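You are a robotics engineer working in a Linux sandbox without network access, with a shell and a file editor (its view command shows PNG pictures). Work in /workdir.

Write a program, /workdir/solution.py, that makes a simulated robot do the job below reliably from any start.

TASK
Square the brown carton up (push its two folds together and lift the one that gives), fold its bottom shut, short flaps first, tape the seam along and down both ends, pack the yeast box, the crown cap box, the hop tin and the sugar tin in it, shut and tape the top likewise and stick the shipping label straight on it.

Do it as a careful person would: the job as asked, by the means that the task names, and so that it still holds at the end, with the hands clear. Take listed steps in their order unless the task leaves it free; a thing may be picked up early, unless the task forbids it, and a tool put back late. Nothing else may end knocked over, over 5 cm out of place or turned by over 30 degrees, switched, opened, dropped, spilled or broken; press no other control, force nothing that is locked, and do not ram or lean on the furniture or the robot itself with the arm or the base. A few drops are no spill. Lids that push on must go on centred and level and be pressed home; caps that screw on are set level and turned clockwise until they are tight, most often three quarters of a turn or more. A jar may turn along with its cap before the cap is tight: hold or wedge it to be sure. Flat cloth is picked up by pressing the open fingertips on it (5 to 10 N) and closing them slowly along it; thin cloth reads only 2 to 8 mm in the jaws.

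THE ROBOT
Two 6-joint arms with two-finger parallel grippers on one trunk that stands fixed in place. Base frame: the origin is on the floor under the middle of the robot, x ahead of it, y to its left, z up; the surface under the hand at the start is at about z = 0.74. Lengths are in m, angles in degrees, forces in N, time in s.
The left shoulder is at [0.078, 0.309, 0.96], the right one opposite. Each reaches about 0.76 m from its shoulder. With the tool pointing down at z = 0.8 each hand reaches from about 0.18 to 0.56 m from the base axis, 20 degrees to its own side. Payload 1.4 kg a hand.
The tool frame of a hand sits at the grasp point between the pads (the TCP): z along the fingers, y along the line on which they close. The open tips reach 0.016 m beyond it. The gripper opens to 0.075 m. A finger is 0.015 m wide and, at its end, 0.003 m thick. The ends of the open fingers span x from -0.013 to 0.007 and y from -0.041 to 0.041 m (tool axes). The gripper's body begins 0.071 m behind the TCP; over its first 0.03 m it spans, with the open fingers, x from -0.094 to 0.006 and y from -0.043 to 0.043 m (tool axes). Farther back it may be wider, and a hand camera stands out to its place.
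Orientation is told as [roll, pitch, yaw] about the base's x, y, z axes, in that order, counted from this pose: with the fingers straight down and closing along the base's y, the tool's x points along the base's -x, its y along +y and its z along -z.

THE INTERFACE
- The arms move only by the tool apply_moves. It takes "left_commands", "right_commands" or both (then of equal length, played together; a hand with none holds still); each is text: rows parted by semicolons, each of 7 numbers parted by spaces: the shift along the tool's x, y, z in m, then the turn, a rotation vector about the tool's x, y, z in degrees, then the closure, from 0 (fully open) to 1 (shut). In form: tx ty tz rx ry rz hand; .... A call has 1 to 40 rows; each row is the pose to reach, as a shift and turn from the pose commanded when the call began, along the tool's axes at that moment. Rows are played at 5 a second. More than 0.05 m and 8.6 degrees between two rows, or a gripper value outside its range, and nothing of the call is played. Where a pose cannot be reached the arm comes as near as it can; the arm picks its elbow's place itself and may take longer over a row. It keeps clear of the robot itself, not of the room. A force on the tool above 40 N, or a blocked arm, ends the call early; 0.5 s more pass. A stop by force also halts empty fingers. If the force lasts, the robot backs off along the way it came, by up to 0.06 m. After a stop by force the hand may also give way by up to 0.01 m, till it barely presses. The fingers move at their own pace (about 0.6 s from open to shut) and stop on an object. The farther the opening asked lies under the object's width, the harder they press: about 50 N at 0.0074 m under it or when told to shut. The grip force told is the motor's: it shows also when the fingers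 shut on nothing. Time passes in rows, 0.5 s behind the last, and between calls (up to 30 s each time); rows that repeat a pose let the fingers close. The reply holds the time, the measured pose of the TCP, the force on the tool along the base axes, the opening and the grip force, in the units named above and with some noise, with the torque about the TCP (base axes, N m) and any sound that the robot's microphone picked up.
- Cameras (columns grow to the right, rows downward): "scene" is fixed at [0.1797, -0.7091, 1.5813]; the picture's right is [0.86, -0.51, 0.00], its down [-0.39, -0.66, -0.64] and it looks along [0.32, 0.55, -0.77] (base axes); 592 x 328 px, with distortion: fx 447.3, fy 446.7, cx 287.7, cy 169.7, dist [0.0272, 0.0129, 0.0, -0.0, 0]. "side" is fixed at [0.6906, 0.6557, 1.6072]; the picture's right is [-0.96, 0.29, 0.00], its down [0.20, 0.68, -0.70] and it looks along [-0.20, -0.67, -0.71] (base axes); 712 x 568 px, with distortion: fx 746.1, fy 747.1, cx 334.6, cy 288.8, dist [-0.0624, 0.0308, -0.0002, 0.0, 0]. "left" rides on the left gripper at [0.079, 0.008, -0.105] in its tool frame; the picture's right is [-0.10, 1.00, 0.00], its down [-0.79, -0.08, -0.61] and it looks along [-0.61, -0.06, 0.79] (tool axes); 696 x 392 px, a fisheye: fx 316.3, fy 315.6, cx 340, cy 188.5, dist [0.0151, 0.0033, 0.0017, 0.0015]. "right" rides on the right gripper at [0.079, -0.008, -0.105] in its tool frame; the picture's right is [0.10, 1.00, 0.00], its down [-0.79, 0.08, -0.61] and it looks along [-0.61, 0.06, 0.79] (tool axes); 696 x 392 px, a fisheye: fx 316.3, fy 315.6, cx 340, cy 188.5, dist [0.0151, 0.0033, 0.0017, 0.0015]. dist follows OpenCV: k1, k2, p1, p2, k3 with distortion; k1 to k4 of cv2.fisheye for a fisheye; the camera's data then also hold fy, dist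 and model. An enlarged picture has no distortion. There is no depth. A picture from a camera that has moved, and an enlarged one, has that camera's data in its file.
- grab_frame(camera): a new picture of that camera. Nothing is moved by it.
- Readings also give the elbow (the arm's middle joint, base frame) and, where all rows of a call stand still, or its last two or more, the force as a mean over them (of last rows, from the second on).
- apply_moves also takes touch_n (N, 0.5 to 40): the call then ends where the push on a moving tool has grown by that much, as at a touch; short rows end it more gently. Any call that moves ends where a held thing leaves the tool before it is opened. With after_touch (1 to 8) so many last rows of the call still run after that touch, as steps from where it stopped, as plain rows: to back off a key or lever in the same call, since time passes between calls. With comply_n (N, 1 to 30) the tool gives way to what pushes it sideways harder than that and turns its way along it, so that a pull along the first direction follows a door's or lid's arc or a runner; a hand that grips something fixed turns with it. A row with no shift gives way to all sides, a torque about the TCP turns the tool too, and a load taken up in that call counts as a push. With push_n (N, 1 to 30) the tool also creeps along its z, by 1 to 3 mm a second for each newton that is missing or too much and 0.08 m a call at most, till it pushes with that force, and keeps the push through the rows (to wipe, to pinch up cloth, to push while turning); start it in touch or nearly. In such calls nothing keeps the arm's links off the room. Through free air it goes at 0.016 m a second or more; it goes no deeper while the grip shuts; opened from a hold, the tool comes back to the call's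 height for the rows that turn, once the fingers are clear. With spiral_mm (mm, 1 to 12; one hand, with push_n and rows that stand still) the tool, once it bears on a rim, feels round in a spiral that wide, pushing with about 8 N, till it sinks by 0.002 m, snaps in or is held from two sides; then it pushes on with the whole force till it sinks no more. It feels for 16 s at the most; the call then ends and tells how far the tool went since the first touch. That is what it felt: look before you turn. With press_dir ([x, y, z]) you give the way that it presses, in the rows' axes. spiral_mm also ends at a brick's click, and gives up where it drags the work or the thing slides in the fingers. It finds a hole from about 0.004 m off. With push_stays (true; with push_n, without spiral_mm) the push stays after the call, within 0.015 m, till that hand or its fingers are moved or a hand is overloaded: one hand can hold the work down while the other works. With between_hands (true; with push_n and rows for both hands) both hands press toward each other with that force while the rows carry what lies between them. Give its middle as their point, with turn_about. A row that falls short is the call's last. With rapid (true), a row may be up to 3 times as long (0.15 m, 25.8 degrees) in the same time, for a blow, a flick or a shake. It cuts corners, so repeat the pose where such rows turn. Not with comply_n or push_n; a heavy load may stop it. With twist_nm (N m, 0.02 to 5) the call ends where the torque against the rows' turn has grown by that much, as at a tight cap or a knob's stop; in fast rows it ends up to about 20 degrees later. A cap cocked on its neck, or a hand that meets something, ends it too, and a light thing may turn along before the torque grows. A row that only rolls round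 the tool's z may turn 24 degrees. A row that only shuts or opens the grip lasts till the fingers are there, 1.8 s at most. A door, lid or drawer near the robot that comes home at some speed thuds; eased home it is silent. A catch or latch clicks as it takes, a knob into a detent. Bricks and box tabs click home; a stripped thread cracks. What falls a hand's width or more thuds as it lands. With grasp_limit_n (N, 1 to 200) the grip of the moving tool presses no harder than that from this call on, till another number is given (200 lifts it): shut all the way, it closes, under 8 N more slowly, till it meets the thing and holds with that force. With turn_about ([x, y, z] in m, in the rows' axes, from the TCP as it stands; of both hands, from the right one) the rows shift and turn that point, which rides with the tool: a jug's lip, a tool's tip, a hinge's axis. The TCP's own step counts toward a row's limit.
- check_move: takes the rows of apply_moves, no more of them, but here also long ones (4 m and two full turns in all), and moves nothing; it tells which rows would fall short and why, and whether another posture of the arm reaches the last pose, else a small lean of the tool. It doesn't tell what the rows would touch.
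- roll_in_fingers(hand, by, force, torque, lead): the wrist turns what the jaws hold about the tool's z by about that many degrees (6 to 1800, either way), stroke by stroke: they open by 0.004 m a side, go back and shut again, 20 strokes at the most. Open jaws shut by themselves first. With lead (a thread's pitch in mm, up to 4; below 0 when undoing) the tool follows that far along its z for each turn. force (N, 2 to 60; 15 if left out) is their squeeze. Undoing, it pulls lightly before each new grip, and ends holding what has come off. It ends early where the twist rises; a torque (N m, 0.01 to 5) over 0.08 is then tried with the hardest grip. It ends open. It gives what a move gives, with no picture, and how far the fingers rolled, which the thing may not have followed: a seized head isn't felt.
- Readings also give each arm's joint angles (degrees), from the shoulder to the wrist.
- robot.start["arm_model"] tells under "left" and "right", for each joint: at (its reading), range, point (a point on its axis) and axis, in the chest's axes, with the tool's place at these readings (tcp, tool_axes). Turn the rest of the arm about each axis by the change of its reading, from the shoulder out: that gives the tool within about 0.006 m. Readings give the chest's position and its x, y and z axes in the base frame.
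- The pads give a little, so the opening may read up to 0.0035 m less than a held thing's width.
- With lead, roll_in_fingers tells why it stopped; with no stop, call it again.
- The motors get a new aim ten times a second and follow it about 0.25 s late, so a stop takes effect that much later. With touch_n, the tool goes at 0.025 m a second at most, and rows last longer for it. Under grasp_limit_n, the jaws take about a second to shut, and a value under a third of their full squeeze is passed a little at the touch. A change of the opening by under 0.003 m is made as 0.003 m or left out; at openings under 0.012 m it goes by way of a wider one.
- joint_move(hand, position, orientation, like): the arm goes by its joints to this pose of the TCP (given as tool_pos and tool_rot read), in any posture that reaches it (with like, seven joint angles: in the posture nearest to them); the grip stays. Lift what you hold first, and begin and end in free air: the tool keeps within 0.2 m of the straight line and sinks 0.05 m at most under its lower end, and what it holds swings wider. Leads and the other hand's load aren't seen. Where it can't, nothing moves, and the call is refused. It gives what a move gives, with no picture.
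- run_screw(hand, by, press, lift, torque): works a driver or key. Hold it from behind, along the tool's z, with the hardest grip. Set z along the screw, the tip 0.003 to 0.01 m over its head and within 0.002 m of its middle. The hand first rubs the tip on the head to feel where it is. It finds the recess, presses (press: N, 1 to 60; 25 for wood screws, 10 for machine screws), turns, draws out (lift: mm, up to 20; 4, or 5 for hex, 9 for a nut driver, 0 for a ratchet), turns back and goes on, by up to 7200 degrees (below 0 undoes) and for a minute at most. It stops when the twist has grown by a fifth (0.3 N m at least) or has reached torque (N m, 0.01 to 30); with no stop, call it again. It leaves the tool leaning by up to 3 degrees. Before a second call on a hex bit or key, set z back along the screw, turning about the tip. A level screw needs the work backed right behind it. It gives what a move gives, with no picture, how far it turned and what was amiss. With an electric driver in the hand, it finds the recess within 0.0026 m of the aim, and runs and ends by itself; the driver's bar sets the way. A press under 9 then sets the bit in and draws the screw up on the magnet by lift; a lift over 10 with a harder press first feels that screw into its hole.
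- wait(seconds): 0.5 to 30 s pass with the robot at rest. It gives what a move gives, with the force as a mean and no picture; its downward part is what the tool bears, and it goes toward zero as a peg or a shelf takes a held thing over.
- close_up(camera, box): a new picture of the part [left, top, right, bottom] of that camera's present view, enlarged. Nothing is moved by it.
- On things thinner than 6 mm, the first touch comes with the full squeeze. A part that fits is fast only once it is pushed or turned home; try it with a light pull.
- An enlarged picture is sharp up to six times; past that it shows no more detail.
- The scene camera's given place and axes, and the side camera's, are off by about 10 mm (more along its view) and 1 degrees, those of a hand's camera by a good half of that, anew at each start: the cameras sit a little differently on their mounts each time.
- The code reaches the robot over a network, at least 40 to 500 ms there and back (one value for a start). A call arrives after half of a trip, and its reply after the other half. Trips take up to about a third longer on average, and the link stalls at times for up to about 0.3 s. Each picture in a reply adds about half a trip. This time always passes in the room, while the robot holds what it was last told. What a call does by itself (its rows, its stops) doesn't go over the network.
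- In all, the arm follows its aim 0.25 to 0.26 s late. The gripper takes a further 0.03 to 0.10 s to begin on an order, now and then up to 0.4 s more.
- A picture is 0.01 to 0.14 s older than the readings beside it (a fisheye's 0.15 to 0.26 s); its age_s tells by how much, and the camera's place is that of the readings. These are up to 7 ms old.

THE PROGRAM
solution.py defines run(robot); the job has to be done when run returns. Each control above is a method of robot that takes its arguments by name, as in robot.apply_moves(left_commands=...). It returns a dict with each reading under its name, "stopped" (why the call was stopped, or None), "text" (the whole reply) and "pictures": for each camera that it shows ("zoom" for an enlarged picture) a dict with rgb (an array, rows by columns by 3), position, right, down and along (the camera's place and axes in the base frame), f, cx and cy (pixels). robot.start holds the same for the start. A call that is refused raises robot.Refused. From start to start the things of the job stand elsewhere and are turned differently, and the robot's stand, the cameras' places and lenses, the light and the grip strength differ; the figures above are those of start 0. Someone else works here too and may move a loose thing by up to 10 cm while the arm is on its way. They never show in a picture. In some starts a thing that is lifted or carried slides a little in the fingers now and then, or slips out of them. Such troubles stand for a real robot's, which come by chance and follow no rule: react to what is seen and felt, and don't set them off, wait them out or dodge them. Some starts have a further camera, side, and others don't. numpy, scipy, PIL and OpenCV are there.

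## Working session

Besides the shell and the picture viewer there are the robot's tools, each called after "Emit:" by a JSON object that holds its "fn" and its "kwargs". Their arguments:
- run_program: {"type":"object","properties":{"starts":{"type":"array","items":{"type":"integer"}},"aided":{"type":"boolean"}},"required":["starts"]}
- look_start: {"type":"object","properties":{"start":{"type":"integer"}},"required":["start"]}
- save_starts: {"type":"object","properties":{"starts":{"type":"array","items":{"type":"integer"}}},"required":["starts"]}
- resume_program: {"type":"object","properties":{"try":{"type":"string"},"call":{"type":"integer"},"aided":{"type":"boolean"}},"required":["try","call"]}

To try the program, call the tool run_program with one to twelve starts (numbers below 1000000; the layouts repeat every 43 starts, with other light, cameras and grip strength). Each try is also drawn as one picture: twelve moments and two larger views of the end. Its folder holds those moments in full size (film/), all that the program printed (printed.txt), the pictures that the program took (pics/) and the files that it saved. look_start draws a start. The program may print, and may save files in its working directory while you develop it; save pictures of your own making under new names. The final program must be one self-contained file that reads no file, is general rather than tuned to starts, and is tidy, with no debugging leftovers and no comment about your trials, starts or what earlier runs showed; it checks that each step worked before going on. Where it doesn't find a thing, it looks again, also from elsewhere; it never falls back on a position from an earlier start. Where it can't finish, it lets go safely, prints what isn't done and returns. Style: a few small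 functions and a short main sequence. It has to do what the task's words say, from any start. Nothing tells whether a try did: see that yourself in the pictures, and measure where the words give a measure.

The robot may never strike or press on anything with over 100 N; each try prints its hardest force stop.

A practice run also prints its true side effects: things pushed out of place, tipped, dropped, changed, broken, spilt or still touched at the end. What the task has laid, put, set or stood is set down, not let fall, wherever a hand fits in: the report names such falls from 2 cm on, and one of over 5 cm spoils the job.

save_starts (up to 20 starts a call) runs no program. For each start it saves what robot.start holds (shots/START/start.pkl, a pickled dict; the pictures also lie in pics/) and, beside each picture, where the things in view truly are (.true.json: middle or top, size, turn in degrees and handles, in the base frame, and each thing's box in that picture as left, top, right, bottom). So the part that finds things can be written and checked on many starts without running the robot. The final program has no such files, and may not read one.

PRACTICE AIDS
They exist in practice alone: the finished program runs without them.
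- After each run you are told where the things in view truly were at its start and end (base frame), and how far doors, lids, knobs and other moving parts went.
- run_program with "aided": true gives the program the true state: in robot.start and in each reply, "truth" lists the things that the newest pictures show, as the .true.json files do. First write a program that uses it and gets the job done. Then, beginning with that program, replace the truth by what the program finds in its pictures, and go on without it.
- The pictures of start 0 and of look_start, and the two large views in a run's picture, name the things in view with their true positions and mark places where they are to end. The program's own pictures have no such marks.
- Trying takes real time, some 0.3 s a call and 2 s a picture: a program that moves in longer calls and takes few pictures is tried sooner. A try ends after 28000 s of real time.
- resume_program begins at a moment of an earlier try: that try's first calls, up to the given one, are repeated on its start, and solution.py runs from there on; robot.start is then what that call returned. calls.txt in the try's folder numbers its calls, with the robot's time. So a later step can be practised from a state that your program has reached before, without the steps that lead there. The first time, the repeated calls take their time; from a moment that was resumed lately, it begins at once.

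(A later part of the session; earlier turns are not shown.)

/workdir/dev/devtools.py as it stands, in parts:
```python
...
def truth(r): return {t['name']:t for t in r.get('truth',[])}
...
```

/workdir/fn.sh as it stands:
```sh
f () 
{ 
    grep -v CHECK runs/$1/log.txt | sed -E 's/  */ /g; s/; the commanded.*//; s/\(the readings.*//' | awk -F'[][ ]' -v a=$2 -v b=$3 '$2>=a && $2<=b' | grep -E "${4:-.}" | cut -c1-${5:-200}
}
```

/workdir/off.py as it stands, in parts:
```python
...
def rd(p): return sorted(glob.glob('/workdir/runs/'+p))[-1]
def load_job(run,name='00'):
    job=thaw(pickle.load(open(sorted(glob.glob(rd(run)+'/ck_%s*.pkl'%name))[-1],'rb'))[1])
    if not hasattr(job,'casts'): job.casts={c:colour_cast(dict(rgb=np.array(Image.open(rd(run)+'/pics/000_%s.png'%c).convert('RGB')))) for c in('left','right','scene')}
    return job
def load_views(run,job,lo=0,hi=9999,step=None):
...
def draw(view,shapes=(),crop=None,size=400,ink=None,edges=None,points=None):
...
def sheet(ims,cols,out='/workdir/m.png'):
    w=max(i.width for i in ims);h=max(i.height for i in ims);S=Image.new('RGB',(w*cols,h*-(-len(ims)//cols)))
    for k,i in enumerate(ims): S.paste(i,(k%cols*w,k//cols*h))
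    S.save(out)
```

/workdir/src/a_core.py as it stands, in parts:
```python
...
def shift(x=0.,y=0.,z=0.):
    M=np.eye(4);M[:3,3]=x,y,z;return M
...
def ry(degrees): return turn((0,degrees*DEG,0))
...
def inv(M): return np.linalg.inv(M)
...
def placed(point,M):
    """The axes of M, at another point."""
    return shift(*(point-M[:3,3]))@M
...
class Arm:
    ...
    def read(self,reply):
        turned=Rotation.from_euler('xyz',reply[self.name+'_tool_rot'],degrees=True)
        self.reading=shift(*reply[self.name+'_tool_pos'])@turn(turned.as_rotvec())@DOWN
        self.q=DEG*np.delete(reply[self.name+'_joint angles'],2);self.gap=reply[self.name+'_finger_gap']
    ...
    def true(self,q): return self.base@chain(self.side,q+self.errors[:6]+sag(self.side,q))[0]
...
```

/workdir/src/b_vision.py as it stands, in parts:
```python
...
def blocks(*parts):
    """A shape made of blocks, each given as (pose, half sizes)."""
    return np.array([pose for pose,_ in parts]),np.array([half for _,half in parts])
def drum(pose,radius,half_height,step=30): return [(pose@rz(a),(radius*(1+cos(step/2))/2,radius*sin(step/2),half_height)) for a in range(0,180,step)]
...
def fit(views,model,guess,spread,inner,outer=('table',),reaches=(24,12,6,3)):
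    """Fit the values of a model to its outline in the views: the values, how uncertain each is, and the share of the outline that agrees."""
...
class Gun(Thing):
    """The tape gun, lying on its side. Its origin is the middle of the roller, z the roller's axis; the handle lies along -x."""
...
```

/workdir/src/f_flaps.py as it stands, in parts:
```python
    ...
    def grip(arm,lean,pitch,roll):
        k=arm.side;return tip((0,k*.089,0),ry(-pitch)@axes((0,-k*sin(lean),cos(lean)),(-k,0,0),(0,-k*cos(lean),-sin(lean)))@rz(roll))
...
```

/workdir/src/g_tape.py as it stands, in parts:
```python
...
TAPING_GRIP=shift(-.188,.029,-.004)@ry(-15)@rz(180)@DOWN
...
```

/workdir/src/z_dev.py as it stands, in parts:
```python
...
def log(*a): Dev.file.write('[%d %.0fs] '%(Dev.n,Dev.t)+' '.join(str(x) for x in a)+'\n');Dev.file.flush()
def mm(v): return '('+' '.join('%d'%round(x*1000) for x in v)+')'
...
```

```bash
cd /workdir && cat src/e_square.py src/f_flaps.py src/h_pack.py; cat mk.py; python3 mk.py && python3 dry.py 12 | tail -15
```

```text
'## Squaring the carton up'
def clear_of_table(poses,grip,corners,gap):
    """The hand's poses, raised till the corners of what it holds by `grip` clear the table."""
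    return [raised(M,max(0,TABLE+gap-move(M@inv(grip),corners)[:,2].min())) for M in poses]
def slide_flat(job):
    """Slide the flat carton to the middle of the bench under two fingertips."""
    carton,goal=job.carton,job.bench(.42,.025)
    def finger(arm):
        poses=[tip((x,arm.side*y,.013),rx(-arm.side*lean)@ry(-pitch)@DOWN) for y in(.155,.12) for x in(0,-.05) for lean in(10,18) for pitch in(0,15)]
        return max(poses,key=lambda P:min(12,arm.ease(carton.frame@raised(P,.04),carton.frame@P,goal@P)))
    for _ in range(3):
        job.hover(carton,lambda:{arm:[(M,1) for M in over(arm,carton.frame@raised(finger(arm),.05))] for arm in job.arms})
        if all(apart(carton.frame,goal)<(.02,5)): return
        start,fingers=carton.frame,{arm:finger(arm) for arm in job.arms}
        job.go({arm:[start@P,*[arm.loaded(between(start,goal,t)@P,(0,0,-4)) for t in(0,.5,1)]] for arm,P in fingers.items()},speed=.06,spin=20,hold=1)
        job.go({arm:raised(arm.pose,.05) for arm in job.arms});carton.values[:3]=*goal[:2,3],0;job.stayed(carton)
    raise Trouble('the carton did not slide to the middle')
def lift_fold(job):
    """Push the right fold against the left hand, lift it and pinch it; gives the hand's pose in the flat carton's frame."""
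    left,right,carton=job.left,job.right,job.carton;stop=tip((-.02,.213,.002),rx(-12)@DOWN@rz(90))
    def tilted(angle): return carton.frame@shift(y=.205)@rx(-angle)@shift(y=-.205)
    def hook(angle,depth): return tip(move(tilted(angle),(-.02,depth-.205,.001)),carton.frame@rx(-25)@rz(60)@ry(-90)@rz(-90)@DOWN,(0,-.02,.016))
    job.hover(carton,lambda:{left:(carton.frame@shift(0,.005,.05)@stop,0),right:[raised(right.aim,.02),(raised(hook(0,-.025),.06),.5)]})
    job.go({left:left.loaded(carton.frame@stop,(0,0,-1)),right:hook(0,-.018)},speed=.08)
    job.go({right:[raised(hook(0,depth),-.004) for depth in(-.012,.025)]},speed=.04,hold=1)
    job.go({right:[hook(angle,.025+.0006*angle) for angle in range(5,26,5)]},speed=.1,hold=1)
    job.go({right:(right.aim@shift(y=-.014),1)},speed=.03,hold=3,grasp_limit_n=200)
    need(right.gap>.005,'the fold was missed');return inv(tilted(25))@right.aim
def stand_up(job):
    """Stand the flat carton on its top flaps, held by its right fold."""
    left,right,carton=job.left,job.right,job.carton;grip=lift_fold(job);place=job.bench(.367,-.01,90)
    end=shift(*place[:2,3],TABLE+.1355)@ry(90)@shift(z=-.007)@grip
    job.go({left:[shift(0,.02,.08)@left.aim,mirrored(left,*WATCH)]})
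    way=clear_of_table([between(right.aim,end,t) for t in np.linspace(0,1,11)],grip,ring(.1355,.205,0,1),.025)
    job.go({right:way+[raised(end,.003)]},speed=.1,spin=30,hold=1)
    job.go({right:(None,.8)},hold=2);need(job.grip(right)>.005,'the carton slipped')
    carton.stance,carton.values=BOTTOM_UP,np.r_[place[:2,3],90,178,0,0,0,0];job.stayed(carton)
def strip(job,arm,edge,depth):
    """Feel for the long flap, which stands a little proud of the other layer, draw it aside and grip it farther down."""
    frame,k,lift=job.carton.frame,arm.side,-.004
    def at(along,out,up): return shift(*frame[:3,:3]@(k*along,k*out,up+lift))@edge
    for _ in range(14):
        job.go({arm:[(None,.7),at(0,0,0),None,(None,1)]},speed=.08,hold=2)
        if not .001<arm.gap<.006: lift+=.002 if arm.gap>.003 else -.003;continue
        job.go({arm:[at(0,.005,0),(at(0,.011,0),.825)]},speed=.03,hold=1)
        job.go({arm:[at(0,.013,max(-.02,-depth)),at(.06,.005,-depth)]},speed=.05,hold=1)
        job.go({arm:(at(.06,0,-depth),1)},hold=2)
        if .001<arm.gap<.006: return
        job.go({arm:[(None,.7),at(.06,0,.01),at(0,0,.01)]},speed=.1);lift-=.003
    raise Trouble('the layers of the carton did not part')
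def part_layers(job):
    """Take one long flap of the flat, standing carton in each hand."""
    left,right,frame=job.left,job.right,job.carton.frame
    def edge(arm,along,up,lean): return frame@tip((arm.side*along,arm.side*.004,.2715+up),leaning(arm.side*lean,0,180))
    job.go({left:[(edge(left,.145,.03,25),.3),edge(left,.065,.02,25)]});strip(job,left,edge(left,.065,0,25),.04)
    job.go({right:[(None,.5),None,edge(right,.185,-.025,45),edge(right,.065,-.006,30)]},speed=.12);strip(job,right,edge(right,.065,0,30),.017)
    job.carton.values[3]=180
def take_walls(job):
    """Take one long flap of the open carton in each hand."""
    carton=job.carton;x,y=carton.slant(carton.values[3])[:2]
    grips={arm:carton.frame@tip(arm.side*np.array((x+.04,y+.002,0))+(0,0,.24),leaning(arm.side*27,0,180)) for arm in job.arms}
    job.go({arm:[(raised(M,.05),.3),M] for arm,M in grips.items()},hold=1);job.go({arm:(None,1) for arm in job.arms},hold=2)
    need(all(.001<arm.gap<.006 for arm in job.arms),'a long flap was missed')
def pull_walls(job,shear):
    """With a long flap in each hand, shear the carton that far, let the creases set, and let go at square."""
    carton=job.carton;frame,start=carton.frame,carton.values[3];grips={arm:inv(frame)@arm.aim for arm in job.arms}
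    def held(arm,angle):
        return frame@shift(y=-.0001*(start-angle))@rz(.2*max(0,90-angle))@shift(*arm.side*(carton.slant(angle)-carton.slant(start)))@grips[arm]
    job.go({arm:[held(arm,angle) for angle in np.linspace(start,shear,14)[1:]] for arm in job.arms},speed=.12);job.wait(30);job.wait(30)
    job.go({arm:[held(arm,angle) for angle in np.linspace(shear,90,5)[1:]] for arm in job.arms},speed=.12,hold=1)
    job.go({arm:[(None,.5),None,raised(arm.aim@shift(z=-.03),.03)] for arm in job.arms})
    carton.values[:4]=*move(frame,(0,-.0001*(start-90),0))[:2],carton.values[2],90
def square_up(job):
    """Stand the carton bottom up and pull its walls past square, so far that they spring back to square."""
    carton,past=job.carton,47
    if carton.stance is FLAT: slide_flat(job);stand_up(job);part_layers(job);pull_walls(job,90-past)
    for _ in range(4):
        off=job.inspect().values[3]-90
        if abs(off)<3: return
        past=np.clip(past+.8*off if past*off>0 else 27*np.sign(off)+.6*off,-50,50)
        settle(job);take_walls(job);pull_walls(job,90-past)
    raise Trouble('the carton is not square')
'## The flaps'
def on_flap(hinge,M,angle): return tip(move(hinge,(0,.066*sin(angle),.066*cos(angle))),M,(0,0,.012))
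def fold(job,hands,start,end,force,back,seconds=8,patience=4):
    """Push two opposite flaps over with shut fingertips, in step, let the creases set and draw back.

    `hands` gives each arm's hinge and the axes of its tool; the axes may depend on the angle.
    Each time a flap stalls the push grows, as often as `patience` allows."""
    def at(arm,angle): hinge,M=hands[arm];return on_flap(hinge,M(angle) if callable(M) else M,angle)
    def push(arm,angle,newtons): return arm.loaded(at(arm,angle),newtons*hands[arm][0][:3,:3]@(0,cos(angle),-sin(angle)))
    def reached(arm): return np.arctan2(*move(inv(hands[arm][0])@arm.pose,(0,0,.012))[1:])/DEG
    job.go({arm:[(raised(at(arm,start),.05),1),at(arm,start),at(arm,max(start,-18))] for arm in hands},grasp_limit_n=200);now,stalls=dict.fromkeys(hands,-99),0
    while True:
        was,now=now,{arm:reached(arm) for arm in hands};behind=[arm for arm in hands if now[arm]<end-6]
        stalls+=any(now[arm]<was[arm]+3 for arm in behind);log('   fold',[round(reached(a)) for a in hands],stalls)
        if not behind or stalls>patience: break
        angle=np.mean([now[arm] for arm in behind])
        job.go({arm:push(arm,min(angle+22,end),force*np.clip((angle+26)/35,.2,1)+1.5*stalls) for arm in behind},speed=.07,hold=1)
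    folded=min(now.values())>end-12
    if folded: job.wait(seconds);log('   folded',[round(reached(a)) for a in hands]);snap('fold')
    job.go({arm:[at(arm,angle) for angle in np.linspace(reached(arm),back,4)]+[raised(at(arm,back),.05)] for arm in hands},speed=.15)
    need(folded,'a flap would not fold')
def splay_long_flaps(job):
    """Bend the long flaps a little outward, so that the short ones pass between them."""
    carton=settle(job)
    hands={arm:(carton.hinge(1-arm.side)@rz(180),carton.frame@leaning(36*arm.side,0,90+90*arm.side)) for arm in job.arms}
    fold(job,hands,-20,35,4.5,-15,.5);carton.values[[4,6]]=-16
def fold_short_flaps(job):
    """Bend both short flaps well into the carton, so that they stay about level. A carton without a bottom would shear under a hard push."""
    carton=job.inspect();loose=carton.stance is BOTTOM_UP
    if loose and abs(carton.values[3]-90)>7: square_up(job);splay_long_flaps(job)
    def steep(k): return lambda angle:carton.frame@leaning(k*np.interp(angle,(100,150),(32,22)),0,90+90*k)
    settle(job);fold(job,{arm:(carton.hinge(2-arm.side),steep(arm.side)) for arm in job.arms},-34,152,4.5,45,patience=0 if loose else 3)
    carton.values[[5,7]]=95;need(abs(job.inspect().values[3]-90)<12,'the carton has gone out of square')
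def turn_carton(job,goal,slack=(.015,5)):
    """Bring the open carton to a place, pinched by a long flap."""
    for _ in range(4):
        carton=job.inspect();start=carton.frame;lift=.002 if carton.stance is UPRIGHT else .02
        if all(apart(start,goal)<slack): return
        way=[raised(between(start,goal,t),lift) for t in np.linspace(0,1,5)]
        flaps=[inv(start)@carton.hinge(i)@rx(-carton.values[4+i]) for i in(0,2)]
        grips=[(arm,flap@tip((.02*np.sign(lean),0,.064),leaning(lean,0,yaw))) for arm in job.arms for flap in flaps for yaw in(0,180) for lean in range(-40,41,10)]
        arm,grip=max(grips,key=lambda g:g[0].ease(*[raised(F@g[1],z) for F in way[::2] for z in(0,.025)]));log('turn',arm.name,mm(grip[:3,3]),grip[:3,2])
        job.go({arm:[(raised(start@grip,.045),.15),start@grip]},hold=1)
        if job.grip(arm)<.001: carton.values[4:]=carton.folds;raise Trouble('a long flap was missed')
        job.go({arm:[F@grip for F in way]+[goal@grip]},speed=.1,spin=30,hold=1)
        job.go({arm:[(None,.4),None,raised(goal@grip,.045)]});carton.values[:3]=*goal[:2,3],heading(goal)%360
    raise Trouble('the carton did not come to its place')
def settle(job):
    """Measure the open carton; if it has been pushed well away from the middle of the bench, bring it back."""
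    turn_carton(job,job.bench(.39,.04,90) if job.carton.stance is UPRIGHT else job.bench(.37,0,90),(.05,12));return job.carton
def fold_long_flaps(job):
    """Turn the seam toward the robot and crease the long flaps; they stay about half open."""
    turn_carton(job,spot(min(.43,job.table.far-.188),.03,165));carton=job.carton
    hands={job.left:(carton.hinge(0),carton.frame@leaning(20,-32,180)),job.right:(carton.hinge(2),carton.frame@leaning(15,35,180))}
    fold(job,hands,min(*carton.values[[4,6]],0)-28,86,7,20);carton.values[[4,6]]=53
    need(min(job.inspect().folds[::2])>35,'the long flaps did not stay folded')

'## Turning the carton over'
def lay_on_end(job):
    """Squeeze the long walls between the fingertips, which hold only if they stand nearly square, and lay the carton on its end."""
    carton=job.carton;start,end=carton.frame@shift(z=.138),job.middle(.46,0)@shift(z=.124)@ry(90)
    way=clear_of_table([between(start,end,t) for t in np.linspace(0,1,10)],np.eye(4),[(x,0,z) for x in(-.124,.124) for z in(-.138,.051)],.012)
    def grip(arm,lean,pitch,roll):
        k=arm.side;return tip((0,k*.089,0),ry(-pitch)@axes((0,-k*sin(lean),cos(lean)),(-k,0,0),(0,-k*cos(lean),-sin(lean)))@rz(roll))
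    angles=[(lean,pitch,roll) for lean in(10,13,16) for pitch in range(30,91,10) for roll in(0,180)]
    best={arm:max(angles,key=lambda a:min(6,arm.ease(*[P@grip(arm,*a) for P in way],wrist=2))-a[0]/3-a[2]/900) for arm in job.arms};grips={arm:grip(arm,*best[arm]) for arm in job.arms};log('flip',*best.values())
    def squeeze(poses,gap=0,force=0):
        return {arm:[(arm.loaded(P@shift(y=arm.side*gap)@G,P[:3,:3]@(0,-arm.side*force,0)),.15 if arm is job.left else 1) for P in poses] for arm,G in grips.items()}
    job.go(squeeze([raised(start,.06)],.08));job.go(squeeze([start],.02));job.go(squeeze([start]),speed=.06);job.go(squeeze([start],0,8),speed=.06,hold=1)
    job.go(squeeze(way+[end],0,8),speed=.1,spin=25,hold=1);snap('flip');job.go(squeeze([end]),speed=.06);job.go(squeeze([end],.025),speed=.1)
    job.go({arm:shift(-.03,.03*arm.side,.12)@arm.aim for arm in job.arms});carton.stance,carton.values[:3]=ON_END,(*end[:2,3],0)
def set_upright(job):
    """Pinch a long flap and swing the carton from its end on to its taped bottom."""
    arm,carton=job.left,job.carton;goal=job.bench(.39,.04,90);start=carton.frame@ON_END
    grip=shift(0,-.087,LONG_HINGE)@rx(-carton.values[4])@tip((.03,0,.056),ry(22)@DOWN)
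    job.go({job.right:mirrored(job.right,.3,.33,.97,0,-25,0),arm:(start@shift(.025,0,.045)@grip,.3)},hold=1);job.go({arm:start@grip},speed=.1,hold=1)
    need(job.grip(arm)>.001,'a long flap was missed');corners=ring(.124,.089,-.053,1)+ring(.124,.089,.136,1)
    way=clear_of_table([between(start@grip,goal@UPRIGHT@grip,t) for t in np.linspace(0,1,13)],grip,corners,.02)
    job.go({arm:way},speed=.12,spin=30,hold=1);job.go({arm:goal@UPRIGHT@grip},speed=.05,hold=1)
    job.go({arm:[(None,.4),None,goal@UPRIGHT@shift(.02,0,.06)@grip]});carton.stance,carton.values[:3]=UPRIGHT,(*goal[:2,3],90)
def turn_over(job):
    carton=job.carton;carton.turning=True
    if carton.stance is BOTTOM_UP: carton.stance,carton.other_flaps,carton.values[2:]=TOP_DOWN,90,(carton.values[2]-180,180-carton.values[3],0,0,0,0)
    if job.inspect().stance is TOP_DOWN: lay_on_end(job)
    if job.inspect().stance is ON_END: set_upright(job)
    need(job.inspect().stance is UPRIGHT,'the carton is not upright');carton.turning=False;turn_carton(job,job.bench(.39,.04,90))
'## Packing'
def in_carton(job,x,y,z,pitch=0):
    """The left hand in or over the open carton."""
    return job.carton.frame@shift(x,y,z)@ry(pitch)@rz(180)@DOWN
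def lies_inside(job,good):
    """Look into the carton for a good's colour."""
    job.go({job.left:(in_carton(job,.07,0,.245,8),0)},hold=1);view,=job.look('left')
    shown=view.see(good.colour,move(job.carton.frame,grid(np.arange(-.11,.11,.004),np.arange(-.075,.075,.004),.04))).mean()
    log('inside',good.name,'%.3f'%shown);return shown>.012
def pack_one(job,good):
    """Lower a good into its slot between the standing flaps."""
    arm=job.left;settle(job);take(job,good,UPRIGHT_GRIP);y,floor=SLOTS[good.name];height=good.grip[2,3]
    def at(x,y,z,pitch=0): return in_carton(job,x,y,z+height,pitch)
    way=[at(-.015,0,.215,10),at(-.008,0,.17,5),at(0,y/2,.1),at(0,y,floor+.045)]
    job.go({arm:[raised(arm.aim,.07),at(.24,.02,.215,15),way[0]]},hold=1);job.go({arm:way[1:]},speed=.12,hold=1)
    job.go({arm:at(0,y,floor+.001)},speed=.06,hold=2);need(arm.gap>.03,f'the {good.name} slipped');good.grip,good.released=None,True
    job.go({arm:(None,1-(2*good.half[1]+.012)/.075)},hold=2,grasp_limit_n=200);job.go({arm:way[::-1]},speed=.15);need(lies_inside(job,good),f'the {good.name} is not in the carton')
def pack(job):
    for good in job.goods:
        if good not in job.loose: continue
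        if not(good.released and lies_inside(job,good)): pack_one(job,good)
        job.loose.remove(good)

'## The label'
def pinching(frame,yaw,x,z):
    """The pose of a hand that pinches the label's free end, which it bends up, at that place of the frame."""
    return frame@tip((x,0,z),ry(28)@rz(yaw)@ry(-90)@rz(90)@DOWN)
def lay_label(job,place):
    """Peel the label off by its free end, and let it down on its place, far end first."""
    arm,label=job.right,job.label;clutter=job.clutter(label)
    def comfort(yaw):
        poses=[pinching(label.frame,yaw,x,Label.HEIGHT+z) for x,z in((-.04,0),(-.1,.05))]
        room=min(distance(move(M,HAND_POINTS),clutter) for M in poses)
        return min(10,arm.ease(*poses,pinching(place,yaw,-.04,0),pinching(place,yaw,-.09,.07)),400*room-10)-abs(yaw-5)/8
    yaw=max(range(-30,41,10),key=comfort);log('label',yaw,comfort(yaw))
    def at_feeder(x,z): return pinching(label.frame,yaw,x,Label.HEIGHT+z)
    def at_carton(x,z): return pinching(place,yaw,x,z)
    job.go({job.left:mirrored(job.left,.33,.42,1.,0,-20,0)});job.hover(label,lambda:{arm:(at_feeder(-.1,.05),.55)},'right')
    job.go({arm:[at_feeder(-.075,.003),at_feeder(-.04,.003)]},speed=.06,hold=1);job.go({arm:(at_feeder(-.0385,.008),.88)},hold=2);job.grip(arm)
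    job.go({arm:[at_feeder(-.06,.016),at_feeder(-.1,.06)]},speed=.04)
    job.go({arm:[placed(at_feeder(-.12,.14)[:3,3],between(arm.aim,at_carton(0,0),.3)),at_carton(-.02,.1),at_carton(-.02,.08)]},hold=1);snap('hanging','right')
    job.go({arm:[at_carton(*point) for point in((-.02,.05),(-.03,.035),(-.038,.012),(-.038,-.005))]},speed=.04,hold=2)
    job.go({arm:[at_carton(-.038,.012),(at_carton(-.038,.016),.85)]},speed=.04,hold=3)
    job.go({arm:[at_carton(-.07,.025),at_carton(-.09,.07)]},speed=.04);job.go({arm:[raised(arm.aim,.06),mirrored(arm,*WATCH)]});snap('laid')
def label_turn(job,place):
    """By how much the label on the carton is turned from its place; None if it is not there."""
    def shape(values): return blocks((place@shift(*values[:2])@rz(values[2]),Label.HALF))
    values,_,agree=fit(job.look(),shape,(0,0,0),(.015,.015,8),'paper',('card','tape'));log('label at',values,agree)
    return values[2] if agree>.35 else None
def stick_label(job):
    """Lay the label beside the tape, along the seam, and press it down."""
    arm,carton=job.left,job.inspect();place=carton.top@shift(y=-.042)@rz(180)
    def press(x,z,force=0): return arm.loaded(place@tip((x,0,z),leaning(-8,15,0)),(0,0,-force))
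    if label_turn(job,place) is None: lay_label(job,place)
    job.go({arm:(press(.035,.06),1)})
    for x in(.035,0,-.04):
        job.go({arm:[press(x,.02),press(x,0),press(x,0,8)]},speed=.07,hold=2);job.go({arm:[press(x,0),press(x,.02)]},speed=.1)
    job.go({arm:press(-.04,.08)});job.watch();turned=label_turn(job,place)
    need(turned is not None,'the label is not on the carton');need(abs(turned)<8,'the label is askew')
"""python3 mk.py [stop=N] [ck=path] [snaps=0] [x=extra.py] -> solution.py with the development harness"""
import sys,base64,zlib,glob
o=dict(a.split('=') for a in sys.argv[1:])
src=''.join(open(f).read()+'\n' for f in sorted(glob.glob('/workdir/src/[a-z]_*.py')))
src+='STATE=%r\nSTOP=%s\nSNAPS=%s\n'%(base64.b64encode(zlib.compress(open(o['ck'],'rb').read())).decode() if 'ck' in o else None,o.get('stop'),o.get('snaps',1))
if 'ck' in o:
    import os,numpy as np;from PIL import Image;N={};exec(src[:src.index('class View')],N)
    d=sorted(glob.glob('/workdir/runs/*_start'+o['ck'].split('_start')[1].split('/')[0].split('_')[0]+'/v001_*')+glob.glob('/workdir/runs/*_start'+o['ck'].split('_start')[1].split('/')[0].split('_')[0]+'/ck_00*'))[-1]
    src+='CASTS=%r\n'%{c:float(N['colour_cast'](dict(rgb=np.array(Image.open(os.path.dirname(d)+'/pics/000_%s.png'%c).convert('RGB'))))) for c in('left','right','scene')}
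src+='TRIES=%s\n'%o.get('tries',5)
if 'x' in o: src+=open(o['x']).read()
compile(src,'s','exec');open('/workdir/solution.py','w').write(src)
start 12: 411 calls 782 s 2square right table 0| 3splay_ left clamp -5| 6tape_s left carton -14| 7turn_o left clamp -4| 7turn_o right clamp -5| 9pack left carton 0| 12tape_s left carton -16| 12tape_s gun-carton 5
```

```bash
cd /workdir && ls runs | tail -14 && cat off.py && . ./fn.sh && f 072*48 195 232 'slide|roller|play|stuck|TROUBLE' 200
```

```text
070_start85
071_start50
072_start44
072_start45
072_start47
072_start48
072_start51
072_start52
072_start53
072_start54
072_start57
072_start58
072_start59
072_start73
"""offline helpers: from off import *"""
import pickle,os,glob,sys
os.makedirs('/tmp/dry',exist_ok=True);os.chdir('/tmp/dry')
import subprocess
exec(''.join(open(f).read()+'\n' for f in sorted(glob.glob('/workdir/src/[a-z]_*.py')))+'STATE=None;STOP=None;SNAPS=0\n',globals())
from PIL import Image,ImageDraw
def rd(p): return sorted(glob.glob('/workdir/runs/'+p))[-1]
def load_job(run,name='00'):
    job=thaw(pickle.load(open(sorted(glob.glob(rd(run)+'/ck_%s*.pkl'%name))[-1],'rb'))[1])
    if not hasattr(job,'casts'): job.casts={c:colour_cast(dict(rgb=np.array(Image.open(rd(run)+'/pics/000_%s.png'%c).convert('RGB')))) for c in('left','right','scene')}
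    return job
def load_views(run,job,lo=0,hi=9999,step=None):
    V=[]
    for f in sorted(glob.glob(rd(run)+'/v*.pkl'),key=lambda f:int(f.split('/v')[-1].split('_')[0])):
        n=int(f.split('/v')[-1].split('_')[0])
        if not lo<=n<=hi: continue
        d=pickle.load(open(f,'rb'))
        if step and d['step']!=step: continue
        p=dict(d['p'],rgb=np.array(Image.open(f[:-3]+'png')));arm=d['arm'] and getattr(job,d['arm'])
        v=View(p,job.casts[d['arm'] or 'scene'],arm.camera(d['q']) if arm else job.scene,arm,d['q']);v.n=n;v.truth={t['name']:t for t in d['truth'] or []};v.tools=d['tools'];v.extra=d;V.append(v)
    return V
def draw(view,shapes=(),crop=None,size=400,ink=None,edges=None,points=None):
    rgb=view.picture['rgb'] if ink is None else np.uint8(np.repeat(view.ink(ink)[...,None],3,2)*200+view.picture['rgb']*.2)
    H,W=rgb.shape[:2];box=(0,0,W,H)
    if crop is not None:
        c=view.project(np.array(crop[0]));r=view.focal[0]*crop[1]/np.linalg.norm(crop[0]-view.pose[:3,3]);box=(c[0]-r,c[1]-r*.75,c[0]+r,c[1]+r*.75)
    k=size/(box[2]-box[0]);im=Image.fromarray(rgb).transform((size,int((box[3]-box[1])*k)),Image.EXTENT,box,Image.BICUBIC);D=ImageDraw.Draw(im)
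    px=lambda p:(p+.5-box[:2])*k
    for shape,col in zip(shapes,('lime','magenta','cyan','yellow')):
        for pose,half in zip(*shape):
            for a,i,j in np.ndindex(3,2,2):
                P=move(pose,(np.roll((0.,2*i-1,2*j-1),a)+np.outer(np.linspace(-1,1,8),np.eye(3)[a]))*half)
                if (move(inv(view.pose),P)[:,2]>0).all(): D.line([tuple(p) for p in px(view.project(P))],fill=col)
    for p in(edges.pixels if edges else [] if points is None else view.project(points)): x,y=px(p);D.ellipse((x-1,y-1,x+1,y+1),fill='red')
    D.text((2,2),'%s %s'%(getattr(view,'n',''),view.arm.name if view.arm else 'scene'),fill='yellow');return im
def sheet(ims,cols,out='/workdir/m.png'):
    w=max(i.width for i in ims);h=max(i.height for i in ims);S=Image.new('RGB',(w*cols,h*-(-len(ims)//cols)))
    for k,i in enumerate(ims): S.paste(i,(k%cols*w,k//cols*h))
    S.save(out)
[198 375s] play 9 L (352 51 999) e(2 1 3) 0deg F(0 0 1) g70.9 q(43 5 99 48 103 22)
[199 379s] play 17 L (340 58 938) e(39 -32 54) 15deg F(-2 1 23) g41.8 q(44 6 111 38 103 23)
[202 388s] play 28 R (407 -429 868) e(2 1 3) 0deg F(1 0 2) g59.8 q(-35 24 106 51 74 94)
[204 391s] play 9 R (374 -473 768) e(1 1 3) 0deg F(1 0 0) g59.8 q(-44 37 112 34 74 86)
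[205 392s] play 3 {'grasp_limit_n': 200} R (373 -472 766) e(0 1 1) 0deg F(-1 1 1) g21.7 q(-44 37 112 34 74 86)
[206 395s] play 11 R (377 -473 889) e(-5 -4 -14) 3deg F(0 0 -5) g21.7 q(-44 23 101 58 73 85)
[207 404s] play 40 R (588 -93 1134) e(0 -2 -37) 8deg F(-10 0 -9) g21.7 q(7 38 44 41 28 -31)
[208 405s] play 4 R (585 -28 1062) e(-4 -5 -49) 10deg F(-7 -2 -6) g21.7 q(15 36 64 20 34 -25)
[209 405s] slide [ 5.9 0.1 -1.7] 0.15
[210 408s] play 5 R (567 -24 1071) e(8 -10 -40) 7deg F(3 -1 -3) g21.7 q(16 30 74 12 38 -24)
[210 408s] roller (-141 7 -47) []
[211 408s] slide [ 5.9 0. -1.8] 0.14
[212 411s] play 9 R (569 -21 1072) e(57 -27 -9) 18deg F(8 -2 -3) g21.7 q(16 32 70 15 37 -22)
[212 411s] roller (-132 4 -46) []
[213 411s] slide [ 5.7 0.2 -1.9] 0.14
[214 414s] play 6 R (571 -23 1105) e(60 -29 -22) 17deg F(5 -2 -6) g21.9 q(16 34 58 27 38 -22)
[214 414s] roller (-130 10 -12) []
[215 414s] slide [ 5.6 0.1 -1.8] 0.14
[216 416s] play 8 R (563 -19 1132) e(2 -3 -49) 10deg F(0 0 -5) g21.7 q(17 32 57 28 38 -27)
[216 416s] roller (-142 5 14) []
[217 416s] slide [ 5.9 0.1 -1.7] 0.14
[218 419s] play 6 R (517 -6 1129) e(-2 -3 -27) 6deg F(3 1 -2) g21.7 q(20 19 78 14 40 -25)
[218 419s] roller (-104 -1 10) []
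[219 419s] slide [ 6. -0. -1.6] 0.14
[220 423s] play 14 R (480 7 1126) e(11 1 33) 8deg F(5 0 5) g21.7 q(24 12 87 12 43 -22)
[220 423s] roller (-58 -2 8) []
[222 426s] play 7 L (341 58 967) e(10 -9 7) 3deg F(4 -3 2) g41.5 q(43 2 109 39 103 22)
[223 427s] play 4 L (389 125 975) e(-2 0 1) 0deg F(-6 2 -3) g0.0 q(19 24 77 73 71 3)
[224 429s] play 9 L (439 100 942) e(3 -5 46) 6deg F(-3 4 14) g0.0 q(20 40 60 75 73 4)
[225 429s] slide [ 3.7 1.1 -1.3] 0.14
[226 434s] play 16 R (333 41 1106) e(32 -8 44) 12deg F(3 -1 3) g21.7 q(52 -15 123 -4 81 -36)
[226 434s] roller (7 20 9) []
[227 434s] slide [ 4.5 0.7 -2.9] 0.29
[228 438s] play 11 R (200 89 1083) e(11 3 35) 7deg F(1 0 3) g21.7 q(82 -17 134 -16 109 -43)
[228 438s] roller (112 -2 9) []
[229 438s] slide [ 5. 0.1 -3. ] 0.29
[230 441s] play 11 R (149 100 1046) e(-3 -6 -32) 7deg F(1 -1 -3) g21.7 q(94 -11 138 -25 122 -47)
[230 441s] roller (149 6 -14) []
[231 441s] slide [ 5.5 -0.6 -3. ] 0.29
[232 443s] play 4 R (163 100 1043) e(-12 0 -36) 7deg F(-1 2 -4) g21.7 q(90 -12 140 -26 115 -48)
[232 443s] roller (137 -4 -19) []
```

```bash
cd /workdir && . ./fn.sh && f 072*48 230 300 'slide|stuck|TROUBLE|tape' 160 | head -50; cat > /tmp/a.py <<'E'
from off import *
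job=load_job('072*48','05')
V=[v for v in load_views('072*48',job,200,300) if v.arm is job.right]
print([v.n for v in V])
ims=[]
def shp(v,grip):
    G=v.arm.true(v.q)@inv(grip);return blocks(*drum(G@Gun.ROLL,.053,.024,30),(G@shift(-.2315,.029),(.0625,.011,.015)))
for n in(203,209,227):
    v=min(V,key=lambda v:abs(v.n-n));ims.append(draw(v,[shp(v,TAPING_GRIP)] if n>204 else [],size=480))
later=[v for v in V if v.n>255]
for v in later[3:6]: ims.append(draw(v,[shp(v,TAPING_GRIP)],size=480))
sheet(ims,3)
E
python3 - < /tmp/a.py
```

```text
[231 441s] slide [ 5.5 -0.6 -3. ] 0.29
[234 445s] slide [ 5.7 -0.6 -2.7] 0.24
[236 448s] snap s236_tape_seam_near bbf90 bw88 fbf53 lbf95 lw92 rbf96 rw92
[237 448s] slide [ 5.7 -0.1 -3.9] 0.33
[239 451s] slide [ 5.3 -0.3 -3.8] 0.33
[241 453s] slide [ 5. 0.3 -0.6] 0.33
[243 459s] stuck (False, False, False)
[249 476s] find tape gun [0.71] 0.71 (531 -340) (52) moved (21 1) ERR (-1 1) -0 
[253 479s] tape [ 0.012 0.028 0.039 0.024 -0.078 -0.046 0.06 0.018 0.002 0.005]
[253 479s] TROUBLE the tape does not lie all along the seam
[254 479s] snap s254_tape_seam_trouble bbf54 bw88 fbf53 lbf95 lw92 rbf96
[273 502s] find tape gun [0.86] 0.86 (534 -342) (51) moved (3 -2) ERR (2 -1) -1 
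[282 522s] find tape gun [0.68] 0.66 (531 -337) (52) moved (-3 5) ERR (-1 3) 0 
[288 539s] slide [-0.4 -0.6 0.7] 0.64
[290 542s] slide [-0.4 -0.4 0.3] 0.59
[292 545s] slide [-0.6 0.6 0.5] 0.64
[294 548s] slide [-0.6 0.9 0.6] 0.64
[296 550s] slide [-0.5 0.4 0.6] 0.64
[298 553s] slide [-0.5 0.4 0.5] 0.64
[300 557s] snap s300_tape_seam_top bbf91 bw90 fbf91 lbf96 lw90 rbf96
[203, 209, 211, 213, 215, 217, 219, 225, 227, 229, 231, 234, 237, 239, 241, 249, 263, 266, 269, 272, 275, 282, 288, 290, 292, 294, 296, 298]
```

View /workdir/m.png

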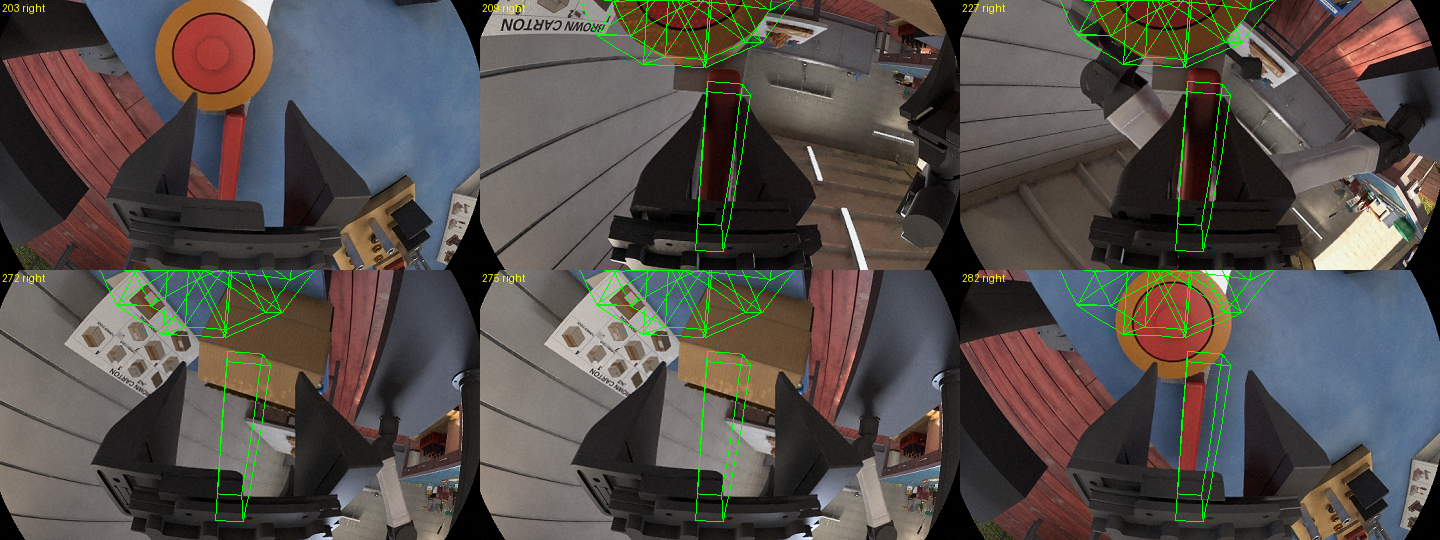

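```bash
cd /workdir && cat > /tmp/a.py <<'E'
from off import *
job=load_job('072*48','05')
V=[v for v in load_views('072*48',job,200,300) if v.arm is job.right]
ims=[]
for n in(209,288):
    v=min(V,key=lambda v:abs(v.n-n));ims.append(Image.fromarray(v.picture['rgb']).crop((160,0,520,230)).resize((720,460),Image.BICUBIC))
    t=v.truth.get('red tape gun');print(n,t)
sheet(ims,2)
E
python3 - < /tmp/a.py
```

```text
209 {'name': 'red tape gun', 'centre': [0.604, 0.001, 1.019], 'size': [0.307, 0.125, 0.058], 'yaw': 58.0, 'tilt': 101, 'foot_top_z': [0.859, 1.179], 'handles': [[0.577, -0.01, 1.109]]}
288 {'name': 'red tape gun', 'centre': [0.581, -0.028, 1.022], 'size': [0.307, 0.125, 0.058], 'yaw': -28.0, 'tilt': 89, 'foot_top_z': [0.864, 1.179], 'handles': [[0.56, -0.02, 1.114]]}
```

View /workdir/m.png

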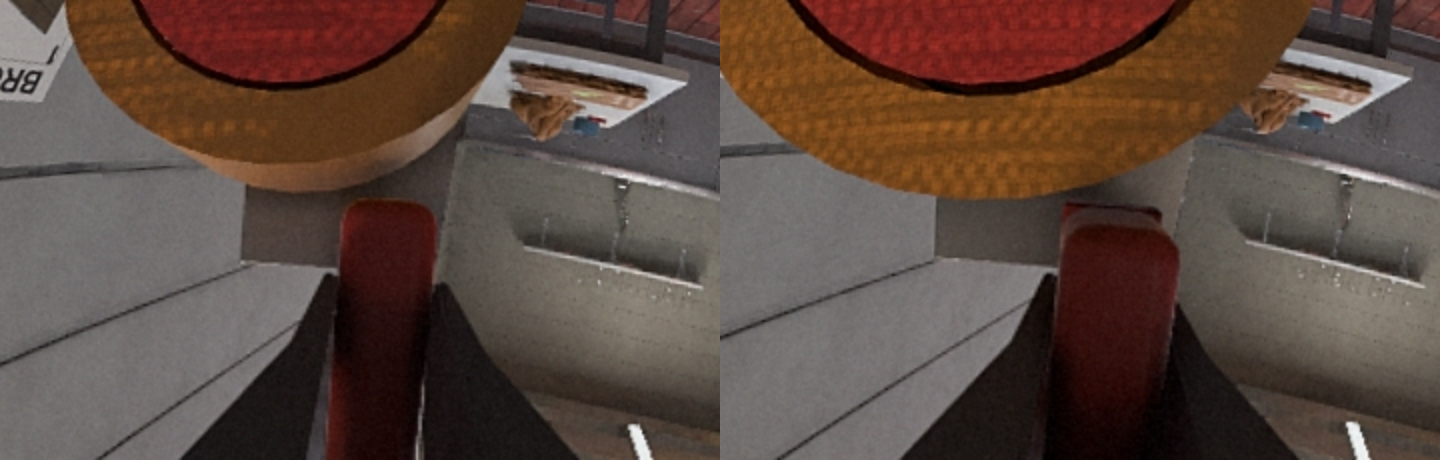

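```bash
cd /workdir && cat > /tmp/a.py <<'E'
from off import *
import re as _re
def regard(view,grip):
    hand=view.arm.true(view.q)
    def slid(d): return placed(grip[:3,3]+d[:3],ry(d[3])@grip)
    def shape(d):
        G=hand@inv(slid(d));return blocks(*drum(G@Gun.ROLL@shift(z=.024),.053,.0005,10),(G@shift(-.2,.029,.014),(.031,.011,.0005)))
    fits=[fit([view],shape,(0,0,z,a),(.01,.003,.01,6),'vivid',('dull',),(40,20,10,4)) for z,a in((0,0),(.008,-8))]
    return fits,shape
for run in('072*48','072*54','072*44','072*59'):
    job=load_job(run,'05');L=open(rd(run)+'/log.txt').read()
    S={int(n):t for n,t in _re.findall(r'\[(\d+) \d+s\]\s+slide (.*)',L)}
    V=[v for v in load_views(run,job,min(S),min(S)+110) if v.arm is job.right and v.n in S]
    print(run)
    for v in V[::3]:
        t0=time.process_time();fits,shape=regard(v,TAPING_GRIP);t=v.truth.get('red tape gun',{})
        print(v.n,S[v.n],'tilt',t.get('tilt'),*['| %s %.1f u%s %.1f a%.2f'%(mm(d[:3]),d[3],mm(u[:3]),u[3],a) for d,u,a in fits],'%.2fs'%(time.process_time()-t0))
E
python3 - < /tmp/a.py
```

```text
072*48
209 [ 5.9  0.1 -1.7] 0.15 tilt 101 | (-6 0 9) -0.4 u(2 0 8) 5.4 a0.34 | (-3 0 30) -8.7 u(1 0 3) 4.2 a0.65 0.19s
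215 [ 5.6  0.1 -1.8] 0.14 tilt 100 | (-6 0 13) 0.3 u(2 0 7) 5.4 a0.34 | (-3 0 32) -8.8 u(1 0 3) 3.7 a0.65 0.18s
225 [ 3.7  1.1 -1.3] 0.14 tilt 102 | (-3 0 24) 0.1 u(1 0 5) 5.5 a0.52 | (-3 0 33) -8.4 u(1 0 3) 3.2 a0.67 0.19s
231 [ 5.5 -0.6 -3. ] 0.29 tilt 94 | (-4 -2 18) -1.6 u(1 1 4) 4.6 a0.51 | (-4 0 30) -8.7 u(0 0 3) 3.7 a0.70 0.19s
239 [ 5.3 -0.3 -3.8] 0.33 tilt 95 | (-4 -1 20) 1.4 u(1 1 4) 4.1 a0.58 | (-3 -1 26) -8.0 u(1 0 4) 4.7 a0.62 0.18s
290 [-0.4 -0.4  0.3] 0.59 tilt 90 | (-1 0 5) 3.8 u(1 0 2) 2.9 a0.58 | (3 -1 1) -3.5 u(2 0 2) 2.9 a0.57 0.20s
296 [-0.5  0.4  0.6] 0.64 tilt 90 | (-1 -1 4) 3.1 u(1 0 2) 2.9 a0.53 | (3 -1 -1) -5.2 u(1 0 1) 1.4 a0.51 0.18s
306 [-0.5  0.6  1.5] 0.59 tilt 91 | (1 -2 2) -0.3 u(2 0 3) 3.4 a0.52 | (4 -2 -2) -4.8 u(1 0 1) 1.4 a0.54 0.17s
313 [-0.  -0.3  0.5] 0.55 tilt 90 | (2 -1 0) -4.1 u(1 0 1) 1.5 a0.50 | (3 -2 0) -5.6 u(1 0 2) 1.5 a0.52 0.17s
072*54
218 [ 1.6 -0.3  0.3] 0.65 tilt 90 | (-1 -1 4) 1.4 u(1 0 1) 1.3 a0.63 | (3 -1 2) -6.2 u(1 0 2) 2.0 a0.51 0.16s
224 [1.3 1.1 0.3] 0.61 tilt 89 | (-2 -1 5) 3.2 u(1 0 2) 2.4 a0.59 | (0 -2 3) -1.4 u(2 0 2) 3.4 a0.54 0.16s
234 [-0.1  0.3 -0.4] 0.64 tilt 91 | (-5 -1 3) 0.5 u(1 0 1) 1.3 a0.66 | (-3 -2 2) -3.4 u(2 0 3) 3.7 a0.58 0.16s
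240 [ 0.1  0.2 -0.3] 0.62 tilt 90 | (-6 -1 5) 2.0 u(1 0 1) 1.2 a0.62 | (-4 -1 2) -2.1 u(1 0 1) 1.4 a0.55 0.17s
248 [ 0.3 -0.7  0.1] 0.62 tilt 89 | (-5 -1 5) 0.6 u(1 0 2) 1.8 a0.55 | (-5 -1 4) -0.8 u(1 0 2) 1.6 a0.52 0.17s
072*44
185 [ 1.2 -0.  -1.1] 0.62 tilt 89 | (0 -1 1) -1.6 u(1 0 1) 1.0 a0.61 | (1 -1 1) -2.7 u(1 0 2) 1.3 a0.52 0.17s
191 [ 0.9  1.3 -0.8] 0.62 tilt 89 | (-1 -2 5) 2.1 u(1 0 3) 2.6 a0.60 | (3 -2 -4) -7.7 u(1 0 1) 1.1 a0.54 0.17s
201 [1.3 0.6 0.1] 0.62 tilt 91 | (-1 -1 0) -0.7 u(1 0 2) 1.8 a0.57 | (0 -1 0) -1.5 u(1 0 1) 1.1 a0.53 0.16s
207 [ 1.3  0.7 -0.6] 0.54 tilt 90 | (-1 -1 3) 1.1 u(1 0 3) 3.2 a0.43 | (0 -1 1) -1.4 u(2 0 3) 3.6 a0.45 0.18s
215 [ 1.8 -0.6 -0.1] 0.57 tilt 90 | (-2 0 6) 3.2 u(1 0 4) 3.3 a0.42 | (-1 -1 4) -0.5 u(2 1 4) 3.7 a0.39 0.18s
072*59
192 [ 0.5  0.7 -0.9] 0.68 tilt 89 | (-1 -1 7) 3.2 u(1 0 3) 2.6 a0.55 | (2 -1 -1) -4.0 u(1 1 2) 1.4 a0.49 0.17s
198 [ 0.5  1.3 -0.8] 0.68 tilt 89 | (0 -1 -1) -2.1 u(1 0 2) 1.2 a0.48 | (1 -2 -1) -2.6 u(1 0 2) 1.2 a0.56 0.17s
208 [ 0.7  0.4 -0.4] 0.68 tilt 90 | (-1 0 0) -0.6 u(1 0 4) 3.4 a0.37 | (1 0 -5) -5.2 u(1 0 2) 1.2 a0.41 0.18s
214 [ 1.1  0.4 -0.2] 0.64 tilt 90 | (-1 -1 2) -0.2 u(1 0 4) 3.1 a0.45 | (2 -2 -4) -6.5 u(1 0 1) 1.1 a0.47 0.18s
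222 [ 1.4 -0.9  0.3] 0.62 tilt 89 | (-1 0 6) 2.5 u(1 1 4) 3.2 a0.40 | (2 -2 -1) -5.6 u(1 1 2) 1.5 a0.46 0.18s
```

```bash
cd /workdir && for d in runs/06[5-9]* runs/07*; do python3 - "$d" <<'E'
import sys,re
try: L=open(sys.argv[1]+'/log.txt').read()
except: sys.exit()
S=re.findall(r'\[(\d+) \d+s\]\s+slide \[(.*)\] (.*)',L)
if S:
    groups=[];last=-99
    for n,d,a in S:
        if int(n)-last>20: groups.append([])
        groups[-1].append((float(a),max(abs(float(x)) for x in d.split())));last=int(n)
    print(sys.argv[1][5:],*['| first %.2f min %.2f maxd %.0f'%(g[0][0],min(a for a,_ in g),max(d for _,d in g)) for g in groups])
E
done
```

```text
070_start46 | first 0.63 min 0.63 maxd 3 | first 0.59 min 0.59 maxd 2
070_start49 | first 0.64 min 0.61 maxd 3 | first 0.64 min 0.62 maxd 12 | first 0.62 min 0.57 maxd 11
070_start56 | first 0.62 min 0.62 maxd 2 | first 0.62 min 0.62 maxd 3 | first 0.62 min 0.62 maxd 2
070_start63 | first 0.68 min 0.58 maxd 2
070_start67 | first 0.64 min 0.59 maxd 2 | first 0.55 min 0.55 maxd 2 | first 0.64 min 0.62 maxd 2 | first 0.64 min 0.59 maxd 1 | first 0.62 min 0.62 maxd 2 | first 0.64 min 0.62 maxd 1 | first 0.64 min 0.62 maxd 1
070_start68 | first 0.65 min 0.58 maxd 2 | first 0.65 min 0.65 maxd 3 | first 0.62 min 0.61 maxd 2 | first 0.65 min 0.58 maxd 2 | first 0.62 min 0.58 maxd 2 | first 0.67 min 0.62 maxd 2
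070_start74 | first 0.62 min 0.54 maxd 2 | first 0.19 min 0.18 maxd 10 | first 0.65 min 0.61 maxd 5
070_start75 | first 0.65 min 0.57 maxd 3 | first 0.62 min 0.57 maxd 3 | first 0.65 min 0.59 maxd 3 | first 0.65 min 0.59 maxd 3 | first 0.65 min 0.59 maxd 3
070_start79 | first 0.62 min 0.50 maxd 2 | first 0.68 min 0.45 maxd 4 | first 0.62 min 0.45 maxd 3
070_start85 | first 0.57 min 0.52 maxd 3 | first 0.60 min 0.52 maxd 2
072_start44 | first 0.62 min 0.54 maxd 2 | first 0.62 min 0.54 maxd 2
072_start47 | first 0.65 min 0.58 maxd 2 | first 0.65 min 0.62 maxd 2
072_start48 | first 0.15 min 0.14 maxd 6 | first 0.64 min 0.55 maxd 2
072_start51 | first 0.64 min 0.56 maxd 2 | first 0.68 min 0.61 maxd 2
072_start53 | first 0.65 min 0.58 maxd 2 | first 0.65 min 0.59 maxd 4
072_start54 | first 0.65 min 0.57 maxd 6 | first 0.62 min 0.60 maxd 7
072_start57 | first 0.57 min 0.57 maxd 2 | first 0.62 min 0.57 maxd 6
072_start58 | first 0.57 min 0.43 maxd 3 | first 0.62 min 0.57 maxd 4
072_start59 | first 0.68 min 0.62 maxd 2 | first 0.68 min 0.62 maxd 2
072_start73 | first 0.62 min 0.62 maxd 4 | first 0.62 min 0.62 maxd 4
```

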